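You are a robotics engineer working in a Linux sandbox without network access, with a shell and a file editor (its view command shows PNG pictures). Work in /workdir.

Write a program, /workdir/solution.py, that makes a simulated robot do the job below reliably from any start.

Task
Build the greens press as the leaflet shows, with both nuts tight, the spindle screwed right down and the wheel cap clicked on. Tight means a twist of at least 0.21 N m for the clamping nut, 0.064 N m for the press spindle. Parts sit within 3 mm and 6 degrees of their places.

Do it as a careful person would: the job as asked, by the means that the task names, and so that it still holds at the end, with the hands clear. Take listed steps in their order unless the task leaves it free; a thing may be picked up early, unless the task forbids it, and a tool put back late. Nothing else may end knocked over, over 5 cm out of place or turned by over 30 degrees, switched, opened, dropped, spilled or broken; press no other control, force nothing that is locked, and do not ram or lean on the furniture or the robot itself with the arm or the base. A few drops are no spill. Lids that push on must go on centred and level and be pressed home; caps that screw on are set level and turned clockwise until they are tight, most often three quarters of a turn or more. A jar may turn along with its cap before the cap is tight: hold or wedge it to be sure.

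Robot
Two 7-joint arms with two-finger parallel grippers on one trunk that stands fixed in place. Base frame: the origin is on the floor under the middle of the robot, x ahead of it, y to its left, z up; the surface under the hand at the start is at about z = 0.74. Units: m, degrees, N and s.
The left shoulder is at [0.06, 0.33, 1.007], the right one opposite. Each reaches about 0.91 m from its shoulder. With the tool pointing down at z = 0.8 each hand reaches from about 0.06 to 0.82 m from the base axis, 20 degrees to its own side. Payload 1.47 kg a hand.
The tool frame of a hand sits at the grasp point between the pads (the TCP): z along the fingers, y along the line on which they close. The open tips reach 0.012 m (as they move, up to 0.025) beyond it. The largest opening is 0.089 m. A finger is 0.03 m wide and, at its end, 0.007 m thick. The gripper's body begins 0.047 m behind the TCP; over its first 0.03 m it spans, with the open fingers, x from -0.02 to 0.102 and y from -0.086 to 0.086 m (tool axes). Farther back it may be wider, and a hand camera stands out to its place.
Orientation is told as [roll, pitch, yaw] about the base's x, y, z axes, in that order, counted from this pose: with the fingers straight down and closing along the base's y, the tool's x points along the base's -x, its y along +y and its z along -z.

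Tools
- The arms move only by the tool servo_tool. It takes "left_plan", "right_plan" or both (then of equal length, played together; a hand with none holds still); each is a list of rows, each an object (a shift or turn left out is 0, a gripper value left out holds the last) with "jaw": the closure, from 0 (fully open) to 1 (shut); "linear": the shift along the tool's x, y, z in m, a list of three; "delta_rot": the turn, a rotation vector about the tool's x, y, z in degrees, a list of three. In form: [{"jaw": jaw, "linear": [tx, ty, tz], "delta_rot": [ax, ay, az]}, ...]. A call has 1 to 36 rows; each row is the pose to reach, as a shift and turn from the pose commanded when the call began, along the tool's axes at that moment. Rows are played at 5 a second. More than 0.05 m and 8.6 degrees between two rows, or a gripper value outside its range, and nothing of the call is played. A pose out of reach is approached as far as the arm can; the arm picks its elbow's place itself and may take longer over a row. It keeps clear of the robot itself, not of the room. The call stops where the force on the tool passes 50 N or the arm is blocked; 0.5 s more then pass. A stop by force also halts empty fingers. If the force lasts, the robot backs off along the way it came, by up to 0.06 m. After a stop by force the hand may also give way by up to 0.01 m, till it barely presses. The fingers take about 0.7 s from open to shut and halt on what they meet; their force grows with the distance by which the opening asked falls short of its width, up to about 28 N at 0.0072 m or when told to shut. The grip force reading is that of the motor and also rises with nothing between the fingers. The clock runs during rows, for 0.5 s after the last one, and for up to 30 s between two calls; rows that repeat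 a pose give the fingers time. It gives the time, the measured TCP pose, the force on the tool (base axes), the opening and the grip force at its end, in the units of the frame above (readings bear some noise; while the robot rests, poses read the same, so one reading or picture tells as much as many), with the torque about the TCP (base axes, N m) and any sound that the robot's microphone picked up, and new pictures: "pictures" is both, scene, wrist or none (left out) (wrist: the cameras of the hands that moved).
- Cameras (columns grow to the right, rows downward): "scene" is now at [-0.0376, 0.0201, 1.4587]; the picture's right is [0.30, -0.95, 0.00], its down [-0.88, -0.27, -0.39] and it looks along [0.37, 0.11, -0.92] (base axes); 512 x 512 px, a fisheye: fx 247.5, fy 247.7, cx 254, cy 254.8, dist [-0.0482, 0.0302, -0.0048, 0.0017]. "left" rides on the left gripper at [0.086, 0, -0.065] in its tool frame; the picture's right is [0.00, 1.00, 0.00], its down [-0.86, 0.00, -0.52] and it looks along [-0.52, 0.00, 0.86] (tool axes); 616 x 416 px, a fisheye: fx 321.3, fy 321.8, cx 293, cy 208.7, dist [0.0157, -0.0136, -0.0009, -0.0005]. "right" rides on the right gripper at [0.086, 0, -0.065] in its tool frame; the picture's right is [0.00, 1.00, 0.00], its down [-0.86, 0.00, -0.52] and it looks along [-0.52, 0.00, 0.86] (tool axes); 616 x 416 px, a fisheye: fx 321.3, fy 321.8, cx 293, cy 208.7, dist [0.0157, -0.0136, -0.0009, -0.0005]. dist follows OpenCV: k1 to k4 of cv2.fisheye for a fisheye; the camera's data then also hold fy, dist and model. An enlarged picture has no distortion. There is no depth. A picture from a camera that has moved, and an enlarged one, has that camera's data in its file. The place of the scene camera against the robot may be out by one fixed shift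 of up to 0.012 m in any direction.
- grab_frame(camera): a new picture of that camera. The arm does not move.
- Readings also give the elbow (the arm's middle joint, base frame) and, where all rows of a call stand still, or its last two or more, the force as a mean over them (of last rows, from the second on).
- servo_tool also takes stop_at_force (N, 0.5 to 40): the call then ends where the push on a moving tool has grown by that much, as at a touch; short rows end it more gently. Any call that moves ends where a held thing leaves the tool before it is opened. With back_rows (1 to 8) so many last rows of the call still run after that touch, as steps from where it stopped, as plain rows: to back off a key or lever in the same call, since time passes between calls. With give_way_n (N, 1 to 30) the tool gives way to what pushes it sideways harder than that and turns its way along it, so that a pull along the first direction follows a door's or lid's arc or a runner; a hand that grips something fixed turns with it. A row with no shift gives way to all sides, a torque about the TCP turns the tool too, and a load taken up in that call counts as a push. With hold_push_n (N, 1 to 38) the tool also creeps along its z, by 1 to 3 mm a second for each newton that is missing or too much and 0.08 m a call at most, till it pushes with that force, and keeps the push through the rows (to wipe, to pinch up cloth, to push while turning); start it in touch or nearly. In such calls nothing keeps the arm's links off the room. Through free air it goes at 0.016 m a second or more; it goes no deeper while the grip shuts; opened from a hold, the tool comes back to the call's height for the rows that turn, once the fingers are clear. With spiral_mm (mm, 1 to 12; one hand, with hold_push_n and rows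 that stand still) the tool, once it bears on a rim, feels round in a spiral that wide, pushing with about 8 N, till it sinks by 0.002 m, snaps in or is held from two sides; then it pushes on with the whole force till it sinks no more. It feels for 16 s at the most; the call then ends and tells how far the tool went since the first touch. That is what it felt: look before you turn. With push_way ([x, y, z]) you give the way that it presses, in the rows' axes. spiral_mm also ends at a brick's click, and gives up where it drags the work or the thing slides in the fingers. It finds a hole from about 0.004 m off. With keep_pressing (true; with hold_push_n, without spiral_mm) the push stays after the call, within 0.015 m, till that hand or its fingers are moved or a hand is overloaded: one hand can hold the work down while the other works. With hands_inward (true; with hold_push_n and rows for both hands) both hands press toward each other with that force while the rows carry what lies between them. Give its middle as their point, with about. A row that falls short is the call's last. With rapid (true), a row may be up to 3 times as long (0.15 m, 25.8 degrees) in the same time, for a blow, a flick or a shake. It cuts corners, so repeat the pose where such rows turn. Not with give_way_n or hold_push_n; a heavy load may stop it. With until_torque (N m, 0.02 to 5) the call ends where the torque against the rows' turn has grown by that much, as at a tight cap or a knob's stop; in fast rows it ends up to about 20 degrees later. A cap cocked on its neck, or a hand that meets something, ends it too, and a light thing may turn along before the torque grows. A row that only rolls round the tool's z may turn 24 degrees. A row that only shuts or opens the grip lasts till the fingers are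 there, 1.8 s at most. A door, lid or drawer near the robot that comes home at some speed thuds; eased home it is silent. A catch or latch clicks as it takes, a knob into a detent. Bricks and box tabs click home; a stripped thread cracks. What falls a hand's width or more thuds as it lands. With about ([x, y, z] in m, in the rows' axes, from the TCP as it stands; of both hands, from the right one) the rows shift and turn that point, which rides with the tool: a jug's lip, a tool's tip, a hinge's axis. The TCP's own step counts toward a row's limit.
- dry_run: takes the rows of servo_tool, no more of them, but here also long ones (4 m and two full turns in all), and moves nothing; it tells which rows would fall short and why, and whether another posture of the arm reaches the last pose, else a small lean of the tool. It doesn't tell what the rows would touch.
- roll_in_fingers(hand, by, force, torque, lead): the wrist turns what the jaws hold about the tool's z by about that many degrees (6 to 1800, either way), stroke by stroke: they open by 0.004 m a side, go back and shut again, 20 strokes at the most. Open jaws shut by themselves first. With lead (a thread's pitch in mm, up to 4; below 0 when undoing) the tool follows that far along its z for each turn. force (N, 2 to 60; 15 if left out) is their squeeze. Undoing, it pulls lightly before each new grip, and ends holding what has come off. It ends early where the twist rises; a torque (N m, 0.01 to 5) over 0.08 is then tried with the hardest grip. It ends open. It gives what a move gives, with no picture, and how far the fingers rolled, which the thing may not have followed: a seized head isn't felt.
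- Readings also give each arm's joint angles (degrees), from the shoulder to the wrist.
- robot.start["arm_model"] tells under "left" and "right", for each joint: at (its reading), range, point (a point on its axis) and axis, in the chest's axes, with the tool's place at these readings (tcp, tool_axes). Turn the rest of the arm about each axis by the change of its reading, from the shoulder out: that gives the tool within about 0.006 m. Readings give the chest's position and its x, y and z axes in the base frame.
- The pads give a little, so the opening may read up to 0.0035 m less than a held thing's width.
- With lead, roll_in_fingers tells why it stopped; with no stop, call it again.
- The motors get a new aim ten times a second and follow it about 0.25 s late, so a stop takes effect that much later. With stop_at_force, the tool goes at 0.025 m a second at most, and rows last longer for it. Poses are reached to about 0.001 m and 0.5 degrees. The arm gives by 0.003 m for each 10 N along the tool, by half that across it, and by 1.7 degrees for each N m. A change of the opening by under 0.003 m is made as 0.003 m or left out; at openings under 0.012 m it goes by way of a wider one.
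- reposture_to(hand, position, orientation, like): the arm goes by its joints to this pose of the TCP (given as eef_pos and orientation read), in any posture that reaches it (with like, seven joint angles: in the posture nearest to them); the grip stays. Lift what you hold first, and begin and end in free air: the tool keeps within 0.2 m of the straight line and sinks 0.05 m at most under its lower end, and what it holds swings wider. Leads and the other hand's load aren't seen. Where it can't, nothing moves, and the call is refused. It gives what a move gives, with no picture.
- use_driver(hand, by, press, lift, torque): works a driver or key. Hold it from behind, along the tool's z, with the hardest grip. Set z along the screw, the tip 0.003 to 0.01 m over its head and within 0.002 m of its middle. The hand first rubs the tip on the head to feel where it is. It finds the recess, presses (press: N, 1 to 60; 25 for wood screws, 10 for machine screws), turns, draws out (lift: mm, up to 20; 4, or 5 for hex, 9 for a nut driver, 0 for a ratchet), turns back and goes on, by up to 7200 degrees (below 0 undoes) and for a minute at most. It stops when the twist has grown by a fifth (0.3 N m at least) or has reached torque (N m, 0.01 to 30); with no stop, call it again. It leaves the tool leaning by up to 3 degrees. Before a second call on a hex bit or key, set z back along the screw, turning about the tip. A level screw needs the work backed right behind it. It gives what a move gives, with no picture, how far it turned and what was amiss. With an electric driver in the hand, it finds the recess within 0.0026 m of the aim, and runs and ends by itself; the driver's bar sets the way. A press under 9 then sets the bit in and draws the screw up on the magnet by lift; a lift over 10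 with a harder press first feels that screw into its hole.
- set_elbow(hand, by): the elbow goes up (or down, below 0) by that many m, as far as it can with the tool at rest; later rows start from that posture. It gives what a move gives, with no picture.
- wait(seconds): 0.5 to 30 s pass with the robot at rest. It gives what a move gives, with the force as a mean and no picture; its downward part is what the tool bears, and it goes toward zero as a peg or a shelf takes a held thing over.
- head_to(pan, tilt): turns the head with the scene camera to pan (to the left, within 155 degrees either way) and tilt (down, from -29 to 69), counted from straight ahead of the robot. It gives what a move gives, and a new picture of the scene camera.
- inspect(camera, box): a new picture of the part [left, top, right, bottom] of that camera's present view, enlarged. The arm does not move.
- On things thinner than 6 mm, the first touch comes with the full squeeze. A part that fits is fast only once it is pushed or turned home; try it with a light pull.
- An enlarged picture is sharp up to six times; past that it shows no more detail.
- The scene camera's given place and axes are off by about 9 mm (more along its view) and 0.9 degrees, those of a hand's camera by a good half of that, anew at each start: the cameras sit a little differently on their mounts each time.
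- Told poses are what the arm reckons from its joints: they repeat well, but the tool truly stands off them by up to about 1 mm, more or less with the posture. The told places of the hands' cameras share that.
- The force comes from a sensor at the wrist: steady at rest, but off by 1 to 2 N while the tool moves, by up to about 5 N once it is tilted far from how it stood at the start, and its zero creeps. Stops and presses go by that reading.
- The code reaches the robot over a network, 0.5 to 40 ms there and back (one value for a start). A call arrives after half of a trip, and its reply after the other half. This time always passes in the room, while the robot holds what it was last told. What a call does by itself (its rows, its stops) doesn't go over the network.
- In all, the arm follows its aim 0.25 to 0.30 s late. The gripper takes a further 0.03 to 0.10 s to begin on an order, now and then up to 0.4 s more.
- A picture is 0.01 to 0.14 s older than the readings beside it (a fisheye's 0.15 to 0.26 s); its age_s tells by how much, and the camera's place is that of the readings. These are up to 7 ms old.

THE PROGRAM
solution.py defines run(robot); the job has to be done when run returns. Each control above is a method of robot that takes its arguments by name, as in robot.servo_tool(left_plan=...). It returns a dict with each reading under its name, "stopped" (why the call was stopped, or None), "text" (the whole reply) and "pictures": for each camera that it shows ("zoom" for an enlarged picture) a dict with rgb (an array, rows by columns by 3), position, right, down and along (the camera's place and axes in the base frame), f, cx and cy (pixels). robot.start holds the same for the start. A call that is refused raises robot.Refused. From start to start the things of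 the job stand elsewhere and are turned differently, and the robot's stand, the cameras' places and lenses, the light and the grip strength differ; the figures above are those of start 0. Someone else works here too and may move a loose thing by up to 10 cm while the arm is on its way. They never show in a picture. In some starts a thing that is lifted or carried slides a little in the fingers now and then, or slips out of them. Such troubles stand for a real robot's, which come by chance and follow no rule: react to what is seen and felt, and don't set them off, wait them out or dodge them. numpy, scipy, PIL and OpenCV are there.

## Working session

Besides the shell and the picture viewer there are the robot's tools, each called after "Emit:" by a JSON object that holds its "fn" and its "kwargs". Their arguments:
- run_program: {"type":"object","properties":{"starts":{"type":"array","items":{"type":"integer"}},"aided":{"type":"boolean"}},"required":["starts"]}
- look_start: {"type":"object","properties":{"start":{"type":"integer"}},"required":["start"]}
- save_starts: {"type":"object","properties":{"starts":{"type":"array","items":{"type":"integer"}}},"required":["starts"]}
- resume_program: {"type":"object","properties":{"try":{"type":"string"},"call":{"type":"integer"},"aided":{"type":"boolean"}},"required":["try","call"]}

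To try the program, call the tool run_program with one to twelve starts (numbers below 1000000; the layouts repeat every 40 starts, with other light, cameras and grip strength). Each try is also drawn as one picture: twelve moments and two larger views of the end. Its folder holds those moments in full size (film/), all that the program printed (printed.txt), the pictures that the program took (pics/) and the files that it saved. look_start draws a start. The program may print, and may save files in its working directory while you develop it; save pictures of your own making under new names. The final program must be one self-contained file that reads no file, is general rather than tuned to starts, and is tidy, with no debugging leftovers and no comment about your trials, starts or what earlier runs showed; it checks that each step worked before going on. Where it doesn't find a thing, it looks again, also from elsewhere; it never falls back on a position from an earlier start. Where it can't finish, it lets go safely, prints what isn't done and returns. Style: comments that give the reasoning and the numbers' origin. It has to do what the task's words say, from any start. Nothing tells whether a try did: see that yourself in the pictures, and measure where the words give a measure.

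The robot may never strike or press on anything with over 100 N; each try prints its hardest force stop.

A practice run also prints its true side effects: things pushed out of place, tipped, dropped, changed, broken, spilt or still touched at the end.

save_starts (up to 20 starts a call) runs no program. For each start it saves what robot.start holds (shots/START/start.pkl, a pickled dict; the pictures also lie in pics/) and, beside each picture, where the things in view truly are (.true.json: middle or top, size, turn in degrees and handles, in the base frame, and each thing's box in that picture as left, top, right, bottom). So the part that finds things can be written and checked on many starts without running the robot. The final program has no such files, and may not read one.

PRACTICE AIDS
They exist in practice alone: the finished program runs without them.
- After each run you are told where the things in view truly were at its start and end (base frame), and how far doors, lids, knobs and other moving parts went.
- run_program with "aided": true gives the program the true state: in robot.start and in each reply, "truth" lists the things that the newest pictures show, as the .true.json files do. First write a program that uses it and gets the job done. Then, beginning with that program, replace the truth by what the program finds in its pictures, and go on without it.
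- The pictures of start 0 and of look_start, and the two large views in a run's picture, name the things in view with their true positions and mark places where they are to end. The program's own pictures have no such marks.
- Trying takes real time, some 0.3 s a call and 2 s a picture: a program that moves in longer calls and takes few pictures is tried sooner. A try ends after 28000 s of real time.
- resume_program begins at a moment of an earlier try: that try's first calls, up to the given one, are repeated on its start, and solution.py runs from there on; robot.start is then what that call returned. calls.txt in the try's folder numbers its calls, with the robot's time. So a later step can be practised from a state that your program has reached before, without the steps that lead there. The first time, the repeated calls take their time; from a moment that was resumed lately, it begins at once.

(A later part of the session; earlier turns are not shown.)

```bash
cd /workdir; cat src/p1_geom.py src/p3_vision.py
```

```text
import math
from itertools import product

import cv2
import numpy as np
from scipy.ndimage import maximum_filter1d, minimum_filter1d
from scipy.optimize import least_squares
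from scipy.spatial.transform import Rotation

MM = 0.001
TABLE = 0.74        # height of the table top, from the robot's description


# --------------------------------------------------------------------------
# Poses are 4 x 4 matrices in the base frame; angles are in degrees.
# --------------------------------------------------------------------------

def frame(position=(0, 0, 0), axes=np.eye(3)):
    pose = np.eye(4)
    pose[:3, :3], pose[:3, 3] = axes, position
    return pose


def turn(order, *angles):
    """Turns about the moving axes named in `order`, as a pose."""
    pose = np.eye(4)
    for axis, angle in zip(order, angles):
        i, j = {"X": (1, 2), "Y": (2, 0), "Z": (0, 1)}[axis]
        step, cos, sin = np.eye(4), math.cos(math.radians(angle)), math.sin(math.radians(angle))
        step[i, i], step[i, j], step[j, i], step[j, j] = cos, -sin, sin, cos
        pose = pose @ step
    return pose


def shift(x=0.0, y=0.0, z=0.0):
    return frame((x, y, z))


def standing(x, y, z=TABLE, yaw=0.0):
    return shift(x, y, z) @ turn("Z", yaw)


def small(step):
    """The pose made of a shift (step[:3]) and a rotation vector (step[3:])."""
    return frame(step[:3], Rotation.from_rotvec(step[3:], degrees=True).as_matrix())


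def as_step(pose):
    return np.r_[pose[:3, 3], Rotation.from_matrix(pose[:3, :3]).as_rotvec(degrees=True)]


def inverse(pose):
    return frame(-pose[:3, :3].T @ pose[:3, 3], pose[:3, :3].T)


def carry(pose, points):
    return np.asarray(points, float) @ pose[:3, :3].T + pose[:3, 3]


def bearing(vector):
    return math.degrees(math.atan2(vector[1], vector[0]))


def heading(angle):
    return np.array([math.cos(math.radians(angle)), math.sin(math.radians(angle)), 0.0])


def wrap(angle, period=360.0):
    return (angle + period / 2) % period - period / 2


def lean(pose):
    """How far the z axis of a pose is from upright."""
    return float(np.degrees(np.arccos(np.clip(pose[2, 2], -1, 1))))


def apart(a, b):
    """Distance between two poses, seen from above."""
    return float(np.linalg.norm(a[:2, 3] - b[:2, 3]))


# --------------------------------------------------------------------------
# Pictures, and fitting shapes to the edges in them
# --------------------------------------------------------------------------

# Bounds on (warmth, greenness, lightness): log ratios of the colour channels, counted from
# those of the blue table, which takes out the camera's colour cast and exposure.
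COLOURS = {"table": ((-0.2, -0.07, -9), (0.13, 0.07, 9)),
           "white": ((0.22, -0.08, -0.15), (0.55, 0.08, 9)),
           "black": ((0.13, -0.08, -9), (0.55, 0.08, -0.3)),
           "metal": ((0.13, -0.08, -9), (0.55, 0.08, 9)),
           "green": ((-0.2, 0.12, -9), (0.4, 9, 9)),
           "red": ((0.55, -9, -9), (9, -0.17, 9)),
           "brass": ((0.5, 0.07, -9), (9, 9, 9)),
           "wood": ((0.58, -0.1, -9), (1.25, 0.1, 9))}
BITS = {name: np.uint8(1 << number) for number, name in enumerate(COLOURS)}


class View:
    """A picture with its camera. `hand` holds the balls of the hand that is in it."""

    def __init__(self, picture, fix=np.eye(4), hand=()):
        axes = np.array([picture["right"], picture["down"], picture["along"]], float).T
        self.told = frame(picture["position"], Rotation.from_matrix(axes).as_matrix())
        self.focal = np.array([picture["f"], picture.get("fy", picture["f"])])
        self.centre = np.array([picture["cx"], picture["cy"]])
        self.fisheye = picture.get("dist")
        self.rgb = np.asarray(picture["rgb"])
        # On a log scale an edge between two dark faces counts like one between bright ones.
        self.tone = cv2.GaussianBlur(np.log(self.rgb.astype(np.float32) + 30), (0, 0), 0.8)
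        self.hidden_by = []     # things that may stand in the way
        self.hand = hand
        self.correct(fix)

    def correct(self, fix):
        """Go from the camera's told pose to its true one, and blank out the fingers."""
        self.pose = self.told @ fix
        self.open = np.zeros(self.rgb.shape[:2], np.uint8)
        self.open[3:-3, 3:-3] = 1
        for *centre, radius in self.hand:
            local = carry(inverse(self.pose), centre)
            if local[2] > 0.5 * np.linalg.norm(local) > radius:
                ring = local + (radius + MM) * np.array([heading(a) for a in range(0, 360, 30)])
                cv2.fillConvexPoly(self.open, self.lens(ring).astype(np.int32), 0)

    def hues(self):
        red, green, blue = cv2.split(np.log(cv2.GaussianBlur(self.rgb.astype(np.float32), (0, 0), 0.7) + 12))
        return np.dstack([red - blue, green - (red + blue) / 2, (red + green + blue) / 3])

    def table_hue(self):
        """In a wide view, the table is the bluest large thing in sight."""
        hues = self.hues()
        return np.median(hues[hues[..., 0] < np.percentile(hues[..., 0], 8) + 0.08], axis=0)

    def colours(self, table_hue):
        """A map of the picture with a bit set for each colour that a pixel may have."""
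        hues = self.hues() - table_hue
        return sum(np.all((hues > low) & (hues < high), axis=2) * BITS[name]
                   for name, (low, high) in COLOURS.items())

    def bend(self, angle):
        return 1 + sum(k * angle ** (2 * i + 2) for i, k in enumerate(self.fisheye))

    def lens(self, local):
        """Pixels of points given in the camera's frame."""
        if self.fisheye is None:
            flat = local[..., :2] / np.maximum(local[..., 2:], 1e-6)
        else:
            off = np.linalg.norm(local[..., :2], axis=-1, keepdims=True) + 1e-12
            angle = np.arctan2(off, local[..., 2:])
            flat = local[..., :2] / off * angle * self.bend(np.minimum(angle, 1.3))
        return flat * self.focal + self.centre

    def pixels(self, points):
        return self.lens(carry(inverse(self.pose), points))

    def on_level(self, pixels, z):
        """Where the rays through these pixels meet the height z."""
        flat = (np.asarray(pixels, float) - self.centre) / self.focal
        ahead = np.ones(flat.shape[:-1] + (1,))
        if self.fisheye is not None:
            angle = bent = np.linalg.norm(flat, axis=-1, keepdims=True) + 1e-12
            for _ in range(6):
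                angle = bent / self.bend(angle)
            flat, ahead = flat / bent * np.sin(angle), np.cos(angle)
        rays = np.concatenate([flat, ahead], axis=-1) @ self.pose[:3, :3].T
        return self.pose[:3, 3] + rays * (z - self.pose[2, 3]) / np.minimum(rays[..., 2:], -1e-3)

    def shows(self, pixels):
        """Whether these pixels lie in the picture and clear of the fingers."""
        if not pixels.size:
            return np.zeros(pixels.shape[:-1], bool)
        grid = pixels.reshape(len(pixels), -1, 2).astype(np.float32)
        return cv2.remap(self.open, grid, None, cv2.INTER_NEAREST).reshape(pixels.shape[:-1]) > 0

    def sees(self, points):
        """Whether these points are in the picture, with no other thing in front of them."""
        seen = self.shows(self.pixels(points))
        for other in self.hidden_by:
            seen[seen] = ~other.hides(points[seen], self.pose[:3, 3])
        return seen

    def scale(self, point):
        """Pixels per metre at this point."""
        return self.focal[0] / np.linalg.norm(point - self.pose[:3, 3])

    def edges(self, shape, pose):
        """The edge points of a shape (in its frame) that this picture should show."""
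        spacing = np.clip(shape.radius / 18, 0.8 * MM, 4 * MM)
        points, ways = shape.edges(carry(inverse(pose), self.pose[:3, 3]), spacing)
        keep = self.sees(carry(pose, points))
        return points[keep], ways[keep]

    def outline(self, local_pose, points, ways):
        """Pixels and unit normals of edge points, for a pose in the camera's frame."""
        pixels = self.lens(carry(local_pose, points))
        along = self.lens(carry(local_pose, points + ways * 0.1 * MM)) - pixels
        along /= np.linalg.norm(along, axis=1, keepdims=True) + 1e-12
        return pixels, along[:, ::-1] * (1, -1)

    def nearest_edges(self, pixels, normals, reach):
        """Offset (px) along each normal to the likeliest edge, and how clear that edge is."""
        offsets = np.arange(-int(reach) - 3, int(reach) + 4)
        profile = 0
        for aside in (-1.5, 0, 1.5):        # three lines side by side average the grain away
            start = pixels + aside * normals[:, ::-1] * (1, -1)
            grid = (start[:, None] + offsets[:, None] * normals[:, None]).astype(np.float32)
            profile = profile + cv2.remap(self.tone, grid, None, cv2.INTER_LINEAR,
                                          borderMode=cv2.BORDER_REPLICATE) / 3
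        slope = np.linalg.norm(profile[:, 2:] - profile[:, :-2], axis=2) / 2
        before, here, after = slope[:, :-2], slope[:, 1:-1], slope[:, 2:]
        peak = (here >= before) & (here > after) & (here > 0.012)
        where = offsets[2:-2] + 0.5 * (after - before) / np.maximum(2 * here - before - after, 1e-6)
        clear = peak * here ** 2 / (here ** 2 + 0.035 ** 2)
        best = np.argmax(clear * np.exp(-2 * (where * peak / reach) ** 2), axis=1)
        rows = np.arange(len(pixels))
        return (where * peak)[rows, best], clear[rows, best]

    def edge_field(self, blur):
        """Edge direction at each pixel as a doubled angle, weighted by clearness and spread."""
        gx = cv2.Sobel(self.tone, -1, 1, 0, scale=1 / 8)
        gy = cv2.Sobel(self.tone, -1, 0, 1, scale=1 / 8)
        xx, yy, xy = (gx * gx).sum(2), (gy * gy).sum(2), (gx * gy).sum(2)
        field = np.dstack([xx - yy, 2 * xy]) / (xx + yy + 0.05 ** 2)[..., None]
        return cv2.GaussianBlur(field, (0, 0), blur)


def search(views, shape, guess, span, yaws=(0,)):
    """The best pose on a grid of level shifts (up to `span`) and turns about the vertical."""
    step = max(span / 10, 0.5 * MM)
    line = np.arange(-span, span + step / 2, step)
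    shifts = np.stack(np.meshgrid(line, line, [0.0]), axis=-1).reshape(-1, 3)
    middle = Thing(shape, guess).middle()
    poses = [shift(*middle) @ turn("Z", yaw) @ shift(*-middle) @ guess for yaw in yaws]
    scores = np.zeros((len(poses), len(shifts))) - 1e-3 * np.linalg.norm(shifts, axis=1)
    for view in views:
        field = view.edge_field(max(1.0, 0.7 * step * view.scale(guess[:3, 3])))
        for score, pose in zip(scores, poses):
            points, ways = view.edges(shape, pose)
            if len(points) >= 10:
                _, normals = view.outline(inverse(view.pose) @ pose, points, ways)
                doubled = np.c_[normals[:, 0] ** 2 - normals[:, 1] ** 2, 2 * normals.prod(axis=1)]
                grid = view.pixels(carry(pose, points) + shifts[:, None]).astype(np.float32)
                score += (cv2.remap(field, grid, None, cv2.INTER_LINEAR) * doubled).sum(2).mean(1)
    best_pose, best_shift = np.unravel_index(scores.argmax(), scores.shape)
    return shift(*shifts[best_shift]) @ poses[best_pose]


def adjust(sightings, sigma, reach):
    """Robust least squares on the distances between model edges and picture edges.

    A sighting is (view, shape, place); place(x) gives the shape's pose in that
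    camera's frame for the unknowns x, which are expected within `sigma` of 0.
    Edges are first sought within `reach` (m), then ever closer.
    Returns x and the share of the model's edges that the pictures confirm."""
    sigma = np.asarray(sigma, float)
    free, x = np.flatnonzero(sigma), np.zeros(len(sigma))
    support = 0.0
    for stage in np.geomspace(reach, 0.4 * MM, 4):
        samples = [view.edges(shape, view.pose @ place(x)) for view, shape, place in sightings]
        for _ in range(3):
            rows, misses, hits = [np.diag(1 / sigma[free])], [-x[free] / sigma[free]], []
            for (view, _, place), (points, ways) in zip(sightings, samples):
                if len(points) < 10:
                    continue
                pose = place(x)
                scale = view.focal[0] / np.linalg.norm(carry(pose, points.mean(0)))
                window = max(2.0, stage * scale)
                pixels, normals = view.outline(pose, points, ways)
                offset, clear = view.nearest_edges(pixels, normals, window)
                hits.append((clear > 0.2) & (np.abs(offset) < max(1.2, 0.35 * MM * scale)))
                # Errors along an edge go together: a picture counts as 16 points, each good
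                # to a third of the window.
                weight = (np.sqrt(clear * 16 / len(points)) * 3 / window) / (1 + (2 * offset / window) ** 2)
                slopes = []
                for i in free:
                    step = np.eye(len(x))[i] * sigma[i] * 1e-3
                    moved = view.lens(carry(place(x + step), points)) - pixels
                    slopes.append((moved * normals).sum(1) / step[i])
                rows.append(np.array(slopes).T * weight[:, None])
                misses.append(offset * weight)
            x[free] += np.linalg.lstsq(np.vstack(rows), np.concatenate(misses), rcond=None)[0]
            support = float(np.concatenate(hits).mean()) if hits else 0.0
    return x, support


def fit(views, shape, guess, sigma, reach=2 * MM, pivot=None):
    """Refine a pose. `sigma` tells how far it may shift along and turn about the axes of `pivot`."""
    if pivot is None:
        pivot = frame(carry(guess, (0, 0, shape.height / 2)))

    def moved(x):
        return pivot @ small(x) @ inverse(pivot) @ guess

    x, support = adjust([(v, shape, lambda x, v=v: inverse(v.pose) @ moved(x)) for v in views],
                        sigma, reach)
    return moved(x), support


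def identify(views, shape, foot, table_hue, others):
    """How a part has landed near this point: its pose, and the support for it (0 if it isn't there)."""
    colours = [view.colours(table_hue) & BITS[shape.colour] > 0 for view in views]

    def resting(axes, point):
        pose = frame(axes=axes[:3, :3])
        return shift(*point - Thing(shape, pose).foot()) @ pose

    def judge(pose, support):
        """A pose that accounts for more edges wins: a part may show all that another way up would."""
        part, edges, own = Thing(shape, pose), 0, [np.zeros(1)]
        for view, colour in zip(views, colours):
            edges += len(view.edges(shape, pose)[0])
            column, row = view.pixels(part.points()[view.sees(part.points())]).astype(int).T
            own.append(colour[row, column])
        own = np.concatenate(own)
        # A few edges that peep out from behind another thing would match almost anywhere.
        possible = own.mean() > 0.4 and len(own) > 0.4 * len(shape.body) * len(views) and part.has_room(others)
        # What seems to float is wrong, unless it lies on a thing that hasn't been found.
        support -= 0.2 * (part.sunk(others, (0, 0, -5)) == 0)
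        return edges * (support - 0.3) * own.mean() * (1 if possible else 0.3), support * possible, pose

    def attempt(guess, span, yaws):
        guess = search(views, shape, guess, span, yaws)
        return judge(*fit(views, shape, guess, [0.004, 0.004, 0.006, 6, 6, 5], span / 5))

    def best(results, count):
        return sorted(results, key=lambda result: -result[0])[:count]

    # First as if it lay level, there or on a flat part; then leaning every way.
    results = best([attempt(resting(rest, foot + (0, 0, lift)), 0.03, shape.yaws(rest, 5 * MM))
                    for rest in (*shape.rests, *shape.falls) for lift in (0, 11 * MM)], 2)
    if results[0][1] < 0.8:
        results += [attempt(resting(small(np.r_[0, 0, 0, heading(way) * tilt]) @ pose,
                                    np.r_[Thing(shape, pose).middle()[:2], foot[2]]), 0.015, (-4, 0, 4))
                    for *_, pose in results for tilt in (10, 22) for way in range(0, 360, 60)]
    if best(results, 1)[0][1] < 0.8 and shape.radius < 0.03:
        # A small part may stand at any angle against another.
        floors = [foot, np.r_[foot[:2], TABLE]] if 4 * MM < foot[2] - TABLE < 0.03 else [foot]
        results += [attempt(resting(turn("Y", tilt), floor), 0.02, range(0, 360, 20))
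                    for tilt in range(18, 170, 16) for floor in floors]
    _, support, pose = best(results, 1)[0]
    # What lies nearly in one of its resting poses, or nearly on the table, does so exactly.
    for rest in (*shape.rests, *shape.falls):
        if abs(lean(pose) - lean(rest)) < 2.5:
            middle, up = Thing(shape, pose).middle(), pose[:3, 2]
            righting = small(np.r_[0, 0, 0, heading(bearing(up) + 90) * (lean(rest) - lean(pose))])
            pose = shift(*middle) @ righting @ shift(*-middle) @ pose
            break
    height = Thing(shape, pose).foot()[2] - TABLE
    return shift(z=-height + 0.2 * MM) @ pose if height < 2.5 * MM else pose, support


def edge_turn(views, shape, pose):
    """By how much the straight, level edges of a square thing are turned against this pose.

    On a small square the edges' directions tell that far better than their places do."""
    turns = []
    for view in views:
        points, ways = view.edges(shape, pose)
        points = carry(pose, points[np.abs(ways[:, :2]).max(axis=1) > 0.9999])
        pixels = view.pixels(points)
        field = view.edge_field(0.4 * MM * view.scale(points.mean(0)))
        across, up = cv2.remap(field, pixels[None].astype(np.float32), None, cv2.INTER_LINEAR)[0].T
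        normal = np.arctan2(up, across) / 2
        along = view.on_level(pixels + np.c_[-np.sin(normal), np.cos(normal)], points[:, 2:]) - points
        turns += [wrap(bearing(way) - bearing(pose[:3, 0]), 90) for way in along[np.hypot(across, up) > 0.15]]
    return float(np.median([angle for angle in turns if abs(angle) < 15] or [0]))


def calibrate(views, thing, span):
    """The correction of a hand camera's pose, from views of one thing lying on the table.

    Seen from several sides, the thing seems to stand in several places; the
    correction is the one that makes them agree. It is sought within `span`.
    Also returns the thing's pose and whether the views bear the result out."""
    shape, seen, supports = thing.shape, [], []
    for view in views:
        # Most of the error lies along the view, where it changes the apparent size.
        guesses = [search([view], shape, shift(z=dz) @ thing.pose, 2.5 * span, thing.likely_turns(3))
                   for dz in np.linspace(-span, span, 5)]
        pose, support = max((fit([view], shape, guess, [0.005] * 3 + [0.5, 0.5, 3]) for guess in guesses),
                            key=lambda result: result[1])
        seen.append(inverse(view.pose) @ pose)
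        supports.append(support)

    # The camera's correction, about 5 mm and half a degree by the robot's description,
    # then the thing's shift and turn on the table.
    sigma = np.array([0.006, 0.006, 0.01, 0.5, 0.5, 0.5, 0.02, 0.02, 0, 0, 0, 3])

    def misses(x):      # in units of what one picture and the arm's own reckoning are good to
        return np.array([as_step(inverse(view.pose @ small(x[:6]) @ local) @ thing.pose @ small(x[6:]))
                         for view, local in zip(views, seen)]) / [0.0004, 0.0004, 0.0004, 1, 1, 0.2]

    x = sigma * least_squares(lambda u: np.r_[misses(u * sigma).ravel(), u], np.zeros(12), loss="soft_l1").x
    agreed = min(supports) > 0.6 and np.abs(misses(x)).max() < 5
    return small(x[:6]), thing.pose @ small(x[6:]), agreed
```

```bash
cd /workdir; cat src/p2_shapes.py; cat dev/hv.py
```

```text
# --------------------------------------------------------------------------
# Shapes. The same models serve to find a part in a picture and to keep the
# hand clear of it.
# --------------------------------------------------------------------------

class Solid:
    """A section swept along z. All sizes are given in mm.

    The section is a point (which gives round things), a box with the half
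    sides `box`, or a six-lobed star. `profile` lists (z, growth): the section
    grows outward by that much at that height, which also makes chamfers.
    A solid that isn't `drawn` is only an obstacle; it may `slant` along x."""

    def __init__(self, profile, box=None, lobes=0.0, at=(0, 0), hole=False, drawn=True, slant=0.0):
        self.z, self.grow = np.array(profile, float).T * MM
        self.box = None if box is None else np.array(box) * MM
        self.lobes, self.at = lobes * MM, np.array(at) * MM
        self.hole, self.drawn, self.slant = hole, drawn, slant

    def distance(self, points):
        """Roughly the distance of points from the surface; negative inside."""
        z = points[..., 2]
        x, y = points[..., 0] - self.at[0] - self.slant * z, points[..., 1] - self.at[1]
        if self.box is not None:
            side = np.maximum(np.abs(x) - self.box[0], np.abs(y) - self.box[1])
        else:
            side = np.hypot(x, y)
            if self.lobes:
                side = side - self.lobes * np.cos(6 * np.arctan2(y, x))
        side = side - np.interp(z, self.z, self.grow)
        # A hole is open at each end that lies in an outer face.
        if not (self.hole and self.z[0] < MM):
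            side = np.maximum(side, self.z[0] - z)
        return side if self.hole else np.maximum(side, z - self.z[-1])

    def scatter(self):
        """Random points in and about the solid, one in 8 cubic mm."""
        half = self.grow.max() + (np.full(2, self.lobes) if self.box is None else self.box)
        low, high = np.r_[self.at - half, self.z[0]], np.r_[self.at + half, self.z[-1]]
        return np.random.default_rng(0).uniform(low, high, (int(np.prod(high - low) / 8e-9), 3))

    def curves(self, eye, spacing):
        """Its edges and its outline as seen from `eye`, as lines of points."""
        def line(a, b):
            return np.linspace(a, b, max(3, int(np.linalg.norm(np.subtract(b, a)) / spacing)))

        centre = np.r_[self.at, 0.0]
        signs = np.array([(1, 1), (-1, 1), (-1, -1), (1, -1), (1, 1)])
        rings = list(zip(self.z, self.grow))
        for z, grow in rings:
            if self.box is not None:
                corners = np.c_[signs * (self.box + grow), np.full(5, z)] + centre
                yield from (line(a, b) for a, b in zip(corners, corners[1:]))
            elif grow > 0:
                angle = np.linspace(0, 2 * np.pi, max(16, int(2 * np.pi * grow / spacing)))
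                r = grow + self.lobes * np.cos(6 * angle)
                yield np.c_[r * np.cos(angle), r * np.sin(angle), np.full(len(r), z)] + centre
        to_eye = (eye - centre)[:2]
        for (z0, r0), (z1, r1) in zip(rings, rings[1:]):
            if z1 - z0 < 3 * MM or self.lobes or self.hole:
                continue
            if self.box is not None:
                for sign in signs[:4]:
                    yield line(np.r_[sign * (self.box + r0), z0],
                               np.r_[sign * (self.box + r1), z1]) + centre
            elif np.linalg.norm(to_eye) > max(r0, r1):
                opening = np.degrees(np.arccos(r0 / np.linalg.norm(to_eye)))
                for sign in (-1, 1):
                    way = heading(bearing(to_eye) + sign * opening)
                    yield line(way * r0 + (0, 0, z0), way * r1 + (0, 0, z1)) + centre


class Shape:
    """A thing made of solids, with its origin in the middle of its underside.

    period: the turn about z after which it is the same again; 0 if it is round.
    rests: the poses, counted from the table top, in which it is laid out.
    pinches: the places where it may be gripped.
    falls, rescues: further poses in which it may land if it is dropped, and grips for those."""

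    def __init__(self, name, colour, period, solids, rests=(np.eye(4),), pinches=(), falls=(), rescues=()):
        self.name, self.colour, self.period, self.solids = name, colour, period, solids
        self.rests, self.pinches, self.falls, self.rescues = rests, pinches, falls, rescues
        full = [s for s in solids if not s.hole]
        self.height = max(s.z[-1] for s in full)
        self.radius = max(np.linalg.norm(np.abs(s.at) + s.box + s.grow.max()) if s.box is not None
                          else np.linalg.norm(s.at) + s.grow.max() + s.lobes for s in full)
        # Points inside it: they stand for its bulk, and a picture shows its colour there.
        cloud = np.vstack([s.scatter() for s in full if s.drawn])
        self.body = np.random.default_rng(0).permutation(cloud[self.distance(cloud) < 0])[:300]

    def yaws(self, pose, step):
        """Turns about the vertical that move its ends by `step`, until it looks the same again."""
        level = abs(pose[2, 2]) > 0.99
        size = self.radius if level else max(self.radius, self.height / 2)
        return np.arange(0, max(1, self.period) if level else 360, np.clip(np.degrees(step / size), 3, 20))

    def distance(self, points):
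        result = np.inf
        for solid in self.solids:       # a hole cuts the solids listed before it
            own = solid.distance(points)
            result = np.maximum(result, -own) if solid.hole else np.minimum(result, own)
        return result

    def hides(self, points, eye):
        """Which points (in the shape's frame) the shape hides from the eye."""
        rays = eye - points
        length = np.linalg.norm(rays, axis=1, keepdims=True)
        rays = rays / length
        # Only the stretch of each ray within the shape's bounding ball is walked.
        middle, ball = (0, 0, self.height / 2), np.hypot(self.radius, self.height / 2)
        nearest = np.sum((middle - points) * rays, axis=1, keepdims=True)
        half = np.sqrt(np.maximum(0, ball ** 2 + nearest ** 2 - np.sum(
            (middle - points) ** 2, axis=1, keepdims=True)))
        first, last = np.clip(nearest - half, 0, length), np.clip(nearest + half, 0, length)
        hidden = (last > first)[:, 0]
        if hidden.any():
            steps = (first + (last - first) * np.linspace(0.06, 1, 50) ** 2)[hidden]
            walked = points[hidden, None] + rays[hidden, None] * steps[..., None]
            hidden[hidden] = (self.distance(walked) < -0.08 * MM).any(axis=1)
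        return hidden

    def edges(self, eye, spacing):
        """Points on the edges that the eye sees, and the edges' directions."""
        curves = [c for s in self.solids if s.drawn for c in s.curves(eye, spacing)]
        points = np.vstack([(c[1:] + c[:-1]) / 2 for c in curves])
        ways = np.vstack([np.diff(c, axis=0) for c in curves])
        keep = (np.abs(self.distance(points)) < 0.3 * MM) & ~self.hides(points, eye)
        return points[keep], ways[keep] / np.linalg.norm(ways[keep], axis=1, keepdims=True)


def barrel(radius, z0, z1, chamfer=0.0, **more):
    """A cylinder whose upper edge is chamfered."""
    top = [(z1 - chamfer, radius), (z1, radius - chamfer)] if chamfer else [(z1, radius)]
    return Solid([(z0, radius)] + top, **more)


def brick(length, width, z0, z1, **more):
    return Solid([(z0, 0), (z1, 0)], box=(length / 2, width / 2), **more)


def bore(radius, z0, z1, chamfer=0.0, **more):
    """A round hole. It overshoots a little so that it leaves no skin."""
    return barrel(radius, z0 - 0.1, z1 + 0.1, -chamfer, hole=True, **more)


def slot(side, z0, z1):
    return brick(side, side, z0 - 0.1, z1 + 0.1, hole=True)


class Pinch:
    """A grip across `width` on the line through (x, y), closing along y. All in mm.

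    The tips stay above the height `low`, and the part lies `bite` deep between the
    pads. This is told in the frame `base`, in which the hand comes from above.
    The grip can be repeated every `every` degrees round the part's axis. A part
    that is gripped haphazardly may be wider by `play`."""

    def __init__(self, width, low, bite, x=0, y=0, every=15, base=np.eye(4), play=0):
        self.width, self.low, self.bite, self.at = width * MM, low * MM, bite * MM, (x * MM, y * MM)
        self.spins, self.base, self.play = range(0, 360, every), base, play * MM


def lying(height, tip=90.0, middle=0.0):
    """A part tipped over by `tip` degrees; the point `middle` mm up its axis is `height` mm high."""
    return shift(z=height * MM) @ turn("Y", tip) @ shift(z=-middle * MM)


def by_rim(thickness, middle, radius):
    """Grips on the edge of a disc that stands on it; `middle` mm up the axis is half its thickness."""
    return [Pinch(thickness, radius - 10, 8, base=shift(z=middle * MM) @ turn("XZ", 90, way)) for way in (0, 180)]


def squat(width, height, waist, every=15, reversible=False, falls=()):
    """How a small part may land, on its side or its head, and the grips for that."""
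    side, head = lying(width / 2, 90, waist), lying(height, 180)
    rescues = [Pinch(across, low, width / 2 - low, every=every, base=inverse(side) @ turn("Z", way))
               for way, across in ((0, width), (90, height), (180, width), (270, height))
               for low in (1.5, width / 2 - 6)]
    if reversible:
        return {"falls": [side], "rescues": rescues}
    return {"falls": [side, head, *falls], "rescues": rescues + [Pinch(width, 1.5, 5, every=every, base=head)]}


# The sizes (mm) were measured in enlarged pictures of the parts.
ROD_X = 105
STAND = Shape("press stand", "metal", 180, [
    brick(260, 170, 0, 10),
    *[Solid([(10, 5), (160, 5), (161, 4), (180, 4), (181, 3)], at=(x, 0)) for x in (-ROD_X, ROD_X)],
    *[Solid([(10, 5), (12, 5), (20, 0.5)], at=(x, y))
      for x in (-57.8, 57.8) for y in (-57.8, 57.8)]])
# A flat pad bridges a curved wall, so these 3 mm walls grip like 4.6 mm ones.
DISH = Shape("drip dish", "white", 0, [barrel(75, 0, 28), bore(72, 4, 28)],
             pinches=[Pinch(4.6, 7, 10, y=y) for y in (-72.7, 72.7)])
CUP = Shape("strainer cup", "metal", 0, [barrel(68, 0, 60), bore(65, 4, 60)],
            pinches=[Pinch(4.8, 30, 12, y=y) for y in (-65.6, 65.6)])
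TRIVET = Shape("cross trivet", "black", 90, [brick(137.6, 11.5, 0, 11.8), brick(11.5, 137.6, 0, 11.8)],
               pinches=[Pinch(12, 1.5, 5, x=x, every=90) for x in (-26, 26)])
PLATE = Shape("press plate", "white", 0, [barrel(62, 0, 6.3), barrel(12, 6.3, 74.6)],
              pinches=[Pinch(24, 46, 12)], falls=[lying(50, 126, 6.3)], rescues=by_rim(6.3, 3.15, 62))
SLEEVE = Shape("long sleeve", "black", 0, [barrel(11, 0, 110, 0.6), bore(5.4, 0, 110, 0.9)],
               rests=[shift(z=8 * MM)], falls=[lying(11, 90, 55)],
               pinches=[Pinch(22, 76, 12), Pinch(22, 62, 6), Pinch(22, 62, 3)])
BEAM = Shape("cross beam", "green", 180, [
    brick(250, 39.9, 0.3, 11.9), slot(25.2, 0.3, 11.9),
    *[bore(5.85, 0.3, 11.9, at=(x, 0)) for x in (-ROD_X, ROD_X)]],
             pinches=[Pinch(40, low, bite, x=x, every=180)
                      for low, bite in ((1.5, 5), (5.5, 2)) for x in (0, -50, 50)])
SPACER = Shape("short spacer", "white", 0, [barrel(11, 0, 16), bore(6, 0, 16)],
               pinches=[Pinch(22, 2, 7)], **squat(22, 16, 8, reversible=True))
BUSH = Shape("square bush", "brass", 90, [brick(24, 24, 0, 10), brick(36, 36, 10, 26), bore(7, 0, 26)],
             pinches=[Pinch(36, 12, 7, every=90)], **squat(36, 26, 18, every=90, falls=[lying(10, 56)]))
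WASHER = Shape("thick washer", "brass", 0, [barrel(13, 0, 8.2, 0.5), bore(4.7, 0, 8.2, 0.5)],
               pinches=[Pinch(26, 1.5, 3)], **squat(26, 8.2, 4.1, reversible=True))
NUT = Shape("clamping nut", "red", 60,
            [barrel(9, 0, 5), barrel(15.6, 5, 17, 0.8, lobes=1.25), bore(4.3, 0, 17)],
            pinches=[Pinch(29.6, 3, 7, every=60)], **squat(31.5, 17, 11))
# How the spindle's square is turned matters only once the wheel has to go on it.
SHAFT = [barrel(6.9, 0, 52), barrel(15.5, 52, 67, 0.8), barrel(4, 85, 94, 1)]
SPINDLE = Shape("press spindle", "metal", 0, SHAFT + [barrel(7, 67, 85, drawn=False)],
                rests=[lying(15.7, 80, 52), np.eye(4)],
                pinches=[Pinch(31.5, 54, 9), Pinch(31.5, 44, 11), Pinch(31.5, 44, 6),
                         Pinch(15, 9.5, 4, base=shift(z=59.5 * MM) @ turn("X", 90))])
SQUARED_SPINDLE = Shape("press spindle", "metal", 90, SHAFT + [brick(11.8, 11.8, 67, 85)])
WHEEL = Shape("hand wheel", "red", 90,
              [barrel(50, 0.9, 10.6), bore(39, 0, 10.6), brick(80, 7.8, 2, 8.9), brick(7.8, 80, 2, 8.9),
               barrel(15, 0.9, 18), slot(13.1, 0, 18)],
              pinches=[Pinch(24, 11, 3, every=90)],     # in line with the spokes the hub grips as 24 mm
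              falls=[lying(18, 180), lying(50, 90, 6)],
              rescues=[Pinch(14, 2, 10, y=y, every=90, base=lying(18, 180) @ turn("Z", 45))
                       for y in (-43, 43)] + by_rim(9.7, 5.75, 50))
CAP = Shape("wheel cap", "black", 0, [Solid([(0, 12), (12.4, 12), (15, 0)])],
            pinches=[Pinch(24, 2.5, 4.5)], **squat(24, 15, 7))
BLOCK = Shape("spindle block", "wood", 90, [brick(56, 56, 0, 40), bore(7.9, 4, 40)])
# The part of the rack that one sleeve stands on.
PEG = Shape("rack peg", "wood", 0, [barrel(32, 0, 8), barrel(4, 8, 48)])
# An A3 page that leans back by 30 degrees, away from the robot. Of its base only the front is seen.
LEAFLET = Shape("leaflet", "metal", 180,
                [brick(40, 420, 0, 3), brick(192, 418, 0, 3, at=(77, 0), drawn=False),
                 brick(60, 418, 3, 260, at=(11, 0), drawn=False, slant=0.577)],
                rests=[turn("Z", -90)])


class Thing:
    def __init__(self, shape, pose):
        self.shape, self.pose = shape, pose

    def middle(self):
        return carry(self.pose, (0, 0, self.shape.height / 2))

    def points(self):
        return carry(self.pose, self.shape.body)

    def foot(self):
        """The point under its middle, at the height of its underside."""
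        return np.r_[self.middle()[:2], self.points()[:, 2].min()]

    def hides(self, points, eye):
        back = inverse(self.pose)
        return self.shape.hides(carry(back, points), carry(back, eye))

    def likely_turns(self, most):
        """The turns about the vertical that are worth trying in a search."""
        upright_and_round = self.shape.period == 0 and abs(self.pose[2, 2]) > 0.99
        return (0,) if upright_and_round else np.linspace(-most, most, 1 + 2 * int(np.ceil(most / 4)))

    def distance(self, points):
        return self.shape.distance(carry(inverse(self.pose), points))

    def gap(self, things):
        return min(thing.distance(self.points()).min() for thing in things)

    def overlaps(self, other, share=0.1):
        """Whether the other one takes up this share of its room."""
        return (other.distance(self.points()) < 0.5 * MM).mean() > share

    def sunk(self, things, offset):
        """The share of it that would be in the table or these things if it were shifted so (mm)."""
        points = self.points() + np.multiply(offset, MM)
        return (np.min([points[:, 2] - TABLE] + [thing.distance(points) for thing in things], axis=0) < 0).mean()

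    def has_room(self, things):
        """Whether it can be there beside these things, if a pose may be 3 mm out."""
        near = [thing for thing in things if self.gap([thing]) < 6 * MM]
        return any(self.sunk(near, offset) < 0.015 for offset in product((0, -3, 3), (0, -3, 3), (0, 1, 4, -2)))


def clearance(balls, things):
    """The smallest gap between balls (x, y, z, radius) and the table or these things."""
    gap = (balls[:, 2] - balls[:, 3]).min() - TABLE
    for thing in things:
        bound = np.hypot(thing.shape.radius, thing.shape.height / 2)
        near = balls[np.linalg.norm(balls[:, :3] - thing.middle(), axis=1) - balls[:, 3] < bound + gap]
        if len(near):
            gap = min(gap, (thing.distance(near[:, :3]) - near[:, 3]).min())
    return gap


def hand_balls(opening):
    """Balls (x, y, z, radius) that fill the hand, in the tool's frame; sizes from pictures of it.

    The fingers are true to size. The rest is some 5 mm stouter than it is."""
    face, tip = opening / 2 / MM, tip_length(opening) / MM
    finger = ([(x, face + 3.5, tip - 3.5, 3.5) for x in (-11.5, -5.7, 0, 5.7, 11.5)]
              + [(x, face + 6.5, tip - z, 6.5) for x in (-8.5, 0, 8.5) for z in (13, 22, 31, 40)]
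              + [(x, face + y, tip - z, 9) for x in (-9, 9)
                 for y, z in ((9, 50), (18, 52), (28, 58), (37, 66), (32, 78))]
              + [(0, 32, -72, 25), (0, 24, -100, 35), (0, 14, -140, 45)])
    rest = [(0, 0, -72, 25), (0, 0, -185, 48), (0, 0, -240, 58), (0, 50, -160, 28), (-42, 0, -85, 22),
            (-42, 0, -108, 22), (94, 0, -78, 29), (65, 0, -100, 22), (40, 0, -120, 22)]
    return np.vstack([finger, np.multiply(finger, (1, -1, 1, 1)), rest]) * MM


def tip_length(opening):
    """How far the fingertips reach beyond the TCP; they swing on 55 mm links."""
    return float(np.sqrt(0.055 ** 2 - (opening / 2 - 0.009) ** 2) - 0.0305)


def carry_balls(pose, balls):
    return np.c_[carry(pose, balls[:, :3]), balls[:, 3]]


exec(open('/workdir/dev/st.py').read())
def hstate(run,r):
    folder=glob.glob(f'/workdir/runs/{run}*')[0]; w,f=state(run,'h%d'%r)
    w.survey=Survey([unpack(v) for v in pickle.load(open(f'{folder}/survey{r}.pkl','rb'))]); return w
def crops(w,p,half=.08,path='/tmp/v.png',things=True):
    ims=[]
    for v in w.survey.views:
        px=v.pixels(np.array([p]))[0]; 
        if not v.shows(px[None])[0]: continue
        v.hidden_by=[]; im=overlay(v,[(t.shape,t.pose) for t in w.things]) if things else v.rgb
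        k=im.shape[1]/v.rgb.shape[1]; h=half*v.scale(np.array(p))*k
        ims.append(cv2.resize(cv2.getRectSubPix(im,(int(2*h),int(2*h)),(float(px[0]*k),float(px[1]*k))),(300,300)))
    ims=ims[:10]
    while len(ims)%5: ims.append(ims[0]*0)
    cv2.imwrite(path,np.vstack([np.hstack(ims[i:i+5]) for i in range(0,len(ims),5)])[...,::-1])
def pm(t): m=t.middle(); return '(%.3f %.3f z%.0f l%.0f)'%(m[0],m[1],(m[2]-TABLE)*1e3,lean(t.pose))
```

```bash
cd /workdir; cp -r src src_bak6; cat dev/st.py; ls runs/044_start259 | grep -v "^o\|exam" | tr '\n' ' '; grep -n "HUNT\|DROP\|TROUBLE" runs/044_start259/log.txt | cut -c1-250
```

```text
exec(open('/workdir/dev/sv.py').read())
class Fake:
    def __init__(s): s.start=pickle.load(open('/workdir/shots/0/start.pkl','rb'))
def state(run,tag):
    folder=glob.glob(f'/workdir/runs/{run}*')[0]
    d=pickle.load(open(f'{folder}/state_{tag}.pkl','rb')); w=Workplace(Fake())
    w.things=[Thing(SHAPES[n],p) for n,p,_ in d['things']]; w.loose=[t for t,(_,_,l) in zip(w.things,d['things']) if l]
    w.survey=Survey([unpack(v) for v in pickle.load(open(f'{folder}/survey.pkl','rb'))])
    return w,[w.things[i] for i in d['extra'] or []]
def show(w,path='/tmp/v.png',cols=3):
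    ims=[]
    for v in w.survey.views:
        v.hidden_by=[]; ims.append(overlay(v,[(t.shape,t.pose) for t in w.things]))
    while len(ims)%cols: ims.append(ims[0]*0)
    cv2.imwrite(path,np.vstack([np.hstack(ims[i:i+cols]) for i in range(0,len(ims),cols)])[...,::-1])
calls.txt film film.png log.txt looks.pkl pics printed.txt solution.py state_0.pkl state_1.pkl state_2.pkl state_3.pkl state_4.pkl state_5.pkl state_6.pkl state_7.pkl state_c549.pkl state_c566.pkl state_c575.pkl state_c586.pkl state_c595.pkl state_c612.pkl state_c622.pkl state_c631.pkl state_c642.pkl state_c652.pkl state_c663.pkl state_c672.pkl state_c693.pkl state_c706.pkl state_c723.pkl state_c732.pkl state_c743.pkl state_h3.pkl state_h4.pkl state_h5.pkl state_h6.pkl state_s.pkl survey.pkl survey0.pkl survey1.pkl survey2.pkl survey3.pkl survey4.pkl survey5.pkl survey6.pkl 82:DROP long sleeve row 7 (0.548 0.288 z151 lean0 b-29)
83:TROUBLE the long sleeve has slipped out
99:  HUNT long sleeve 17s round 3 0.67(0.508 0.075 z23 lean90 b-42) 0.57(0.508 0.096 z21 lean90 b124) 0.56(0.510 0.111 z46 lean91 b81) 0.55(0.548 0.038 z47 lean90 b17) 0.50(0.488 0.106 z73 lean1 b-0)
111:  HUNT long sleeve 25s round 4 0.61(0.555 0.344 z58 lean1 b0) 0.55(0.511 0.099 z19 lean90 b110) 0.51(0.480 0.118 z73 lean1 b-0) 0.48(0.478 0.110 z47 lean91 b77) 0.46(0.481 0.124 z99 lean1 b0)
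152:DROP short spacer row 10 (0.459 -0.025 z203 lean0 b19)
153:TROUBLE the short spacer has slipped out
166:  HUNT short spacer 16s round 5 0.41(0.468 0.220 z20 lean91 b-11) 0.41(0.604 -0.022 z18 lean88 b169) 0.38(0.524 0.118 z41 lean1 b-0) 0.36(0.531 -0.007 z140 lean1 b85) 0.34(0.695 0.164 z43 lean1 b-0)
178:  HUNT short spacer 19s round 6 0.47(0.676 0.189 z21 lean86 b173) 0.44(0.683 0.114 z45 lean94 b-1) 0.32(0.472 0.222 z19 lean90 b87) 0.29(0.541 0.200 z165 lean3 b0) 0.28(0.773 0.346 z174 lean92 b164)
192:TROUBLE the fingers didn't get hold of the short spacer
214:TROUBLE the fingers didn't get hold of the short spacer
251:TROUBLE the fingers didn't get hold of the short spacer
263:TROUBLE the fingers didn't get hold of the short spacer
280:TROUBLE the fingers didn't get hold of the short spacer
282:TROUBLE it went wrong too often
```

```bash
cd /workdir; for r in 260 261 ; do echo $r; grep -n "HUNT\|DROP\|TROUBLE" runs/044_start$r/log.txt | cut -c1-230; done; grep -c HUNT runs/04[0-4]*/log.txt
```

```text
260
120:DROP short spacer row 10 (0.576 0.037 z155 lean0 b31)
121:TROUBLE the short spacer has slipped out
134:  HUNT short spacer 17s round 1 0.63(0.777 0.233 z21 lean94 b171) 0.56(0.835 -0.163 z48 lean89 b-35) 0.40(0.795 0.260 z44 lean1 b-0) 0.40(0.756 0.066 z23 lean93 b-5) 0.30(0.629 0.086 z140 lean1 b96)
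143:TROUBLE no hand can take the short spacer to its place
156:  HUNT short spacer 15s round 2 0.56(0.772 0.204 z21 lean86 b-10) 0.42(0.751 0.055 z18 lean92 b180) 0.40(0.762 0.060 z48 lean94 b69) 0.35(0.636 0.086 z139 lean1 b96) 0.28(0.841 -0.160 z40 lean0 b0)
168:  HUNT short spacer 18s round 3 0.60(0.774 0.209 z19 lean88 b-9) 0.54(0.751 0.056 z19 lean92 b171) 0.43(0.756 0.062 z46 lean95 b70) 0.34(0.632 0.084 z140 lean1 b96) 0.28(0.886 0.443 z168 lean89 b46)
180:  HUNT short spacer 14s round 4 0.61(0.774 0.208 z18 lean88 b-9) 0.54(0.751 0.056 z19 lean88 b-8) 0.43(0.756 0.062 z46 lean95 b70) 0.37(0.793 0.260 z43 lean1 b-0) 0.34(0.632 0.084 z140 lean1 b96)
185:TROUBLE no hand can take the short spacer to its place
198:  HUNT short spacer 18s round 5 0.39(0.633 0.084 z141 lean1 b96) 0.39(0.751 0.056 z20 lean88 b0) 0.38(0.758 0.061 z47 lean90 b-168) 0.33(0.623 0.221 z41 lean1 b0) 0.33(0.834 -0.168 z47 lean91 b-53)
210:  HUNT short spacer 14s round 6 0.57(0.774 0.210 z19 lean88 b-9) 0.54(0.751 0.056 z19 lean92 b172) 0.38(0.837 -0.166 z47 lean88 b123) 0.31(0.632 0.083 z140 lean1 b96) 0.24(0.886 0.443 z168 lean90 b48)
222:  HUNT short spacer 13s round 7 0.54(0.774 0.209 z18 lean87 b-9) 0.52(0.751 0.056 z19 lean92 b172) 0.50(0.755 0.062 z46 lean94 b67) 0.38(0.793 0.260 z43 lean0 b-0) 0.32(0.797 0.288 z45 lean90 b-15)
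227:TROUBLE no hand can take the short spacer to its place
240:  HUNT short spacer 10s round 8 0.54(0.772 0.205 z20 lean86 b-9) 0.50(0.751 0.056 z19 lean93 b171) 0.38(0.628 0.085 z140 lean0 b96) 0.38(0.762 0.060 z47 lean94 b69) 0.28(0.797 0.295 z46 lean89 b-13)
245:TROUBLE no hand can take the short spacer to its place
258:  HUNT short spacer 9s round 9 0.59(0.774 0.209 z20 lean87 b-9) 0.42(0.780 0.271 z19 lean90 b151) 0.38(0.794 0.260 z45 lean0 b-0) 0.38(0.757 0.062 z51 lean90 b52) 0.36(0.757 0.068 z23 lean94 b-0)
271:  HUNT short spacer 12s round 10 0.57(0.774 0.210 z18 lean87 b-9) 0.50(0.753 0.064 z19 lean87 b-7) 0.48(0.782 0.282 z21 lean91 b153) 0.43(0.840 -0.165 z46 lean89 b-49) 0.38(0.759 0.061 z48 lean91 b57)
274:TROUBLE no hand can take the short spacer to its place
276:TROUBLE it went wrong too often
261
43:DROP cross trivet row 6 (0.556 0.520 z88 lean0 b-6)
44:TROUBLE the cross trivet has slipped out
64:  HUNT cross trivet 5s round 1 0.65(0.548 0.593 z6 lean0 b2) 0.30(0.553 0.593 z42 lean1 b2) 0.19(0.562 0.834 z8 lean2 b-0) 0.12(0.629 0.828 z7 lean0 b7) 0.10(0.441 0.569 z16 lean0 b30)
76:  HUNT cross trivet 8s round 2 0.57(0.547 0.594 z8 lean0 b2) 0.35(0.539 0.592 z41 lean1 b2) 0.21(0.558 0.835 z7 lean1 b-1) 0.20(0.630 0.835 z8 lean1 b-0) 0.14(0.448 0.574 z16 lean0 b16)
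88:  HUNT cross trivet 19s round 3 0.61(0.548 0.594 z7 lean2 b2) 0.39(0.540 0.592 z41 lean1 b2) 0.24(0.576 0.835 z7 lean2 b-0) 0.19(0.631 0.835 z7 lean1 b-0) 0.12(0.698 0.838 z5 lean1 b1)
99:TROUBLE the cross trivet is nowhere to be seen
119:  HUNT cross trivet 13s round 4 0.59(0.548 0.594 z7 lean0 b2) 0.33(0.553 0.593 z43 lean1 b2) 0.20(0.564 0.835 z7 lean2 b-1) 0.14(0.631 0.832 z5 lean2 b-4) 0.11(0.441 0.569 z16 lean1 b30)
131:  HUNT cross trivet 8s round 5 0.51(0.547 0.594 z7 lean1 b92) 0.37(0.539 0.593 z41 lean1 b92) 0.23(0.555 0.835 z7 lean1 b0) 0.20(0.629 0.835 z7 lean1 b-0) 0.12(0.447 0.575 z16 lean0 b17)
143:  HUNT cross trivet 16s round 6 0.57(0.548 0.594 z7 lean2 b92) 0.41(0.541 0.593 z41 lean1 b2) 0.25(0.552 0.836 z6 lean2 b-0) 0.18(0.631 0.835 z7 lean1 b0) 0.11(0.451 0.576 z16 lean0 b31)
154:TROUBLE the cross trivet is nowhere to be seen
175:  HUNT cross trivet 8s round 7 0.72(0.548 0.593 z7 lean0 b92) 0.16(0.573 0.829 z6 lean0 b-8) 0.14(0.368 0.504 z15 lean0 b80) 0.14(0.629 0.831 z6 lean2 b-5) 0.12(0.400 0.567 z17 lean1 b67)
197:DROP press plate row 5 (0.624 0.034 z237 lean0 b4)
198:TROUBLE the press plate has slipped out
216:  HUNT press plate 10s round 8 0.91(0.627 0.023 z37 lean0 b0) 0.49(0.602 0.248 z43 lean127 b137) 0.46(0.636 0.242 z68 lean126 b101) 0.39(0.626 0.211 z43 lean126 b-34) 0.38(0.624 0.252 z42 lean125 b66)
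382:DROP press spindle row 9 (0.562 0.218 z229 lean0 b-30)
383:TROUBLE the press spindle has slipped out
389:  HUNT press spindle 17s round 9 0.64(0.530 0.201 z58 lean1 b0) 0.49(0.543 0.199 z79 lean0 b0) 0.42(0.779 0.243 z55 lean0 b-0) 0.41(0.795 0.085 z58 lean1 b0) 0.37(0.780 0.275 z51 lean79 b95)
431:DROP wheel cap row 1 (0.436 -0.005 z27 lean0 b6)
432:TROUBLE the wheel cap has slipped out
436:  HUNT wheel cap 15s round 10 0.81(0.401 -0.064 z4 lean180 b180) 0.66(0.610 0.318 z22 lean91 b19) 0.59(0.605 0.313 z48 lean95 b-97) 0.56(0.660 0.217 z47 lean91 b152) 0.55(0.614 0.182 z18 lean180 b-180)
runs/041_start205/log.txt:1
runs/041_start212/log.txt:1
runs/042_start205/log.txt:19
runs/042_start212/log.txt:18
runs/043_start241/log.txt:3
runs/043_start243/log.txt:4
runs/043_start246/log.txt:6
runs/043_start250/log.txt:7
runs/043_start251/log.txt:4
runs/043_start255/log.txt:4
runs/044_start256/log.txt:2
runs/044_start257/log.txt:12
runs/044_start258/log.txt:1
runs/044_start259/log.txt:4
runs/044_start260/log.txt:10
runs/044_start261/log.txt:10
```

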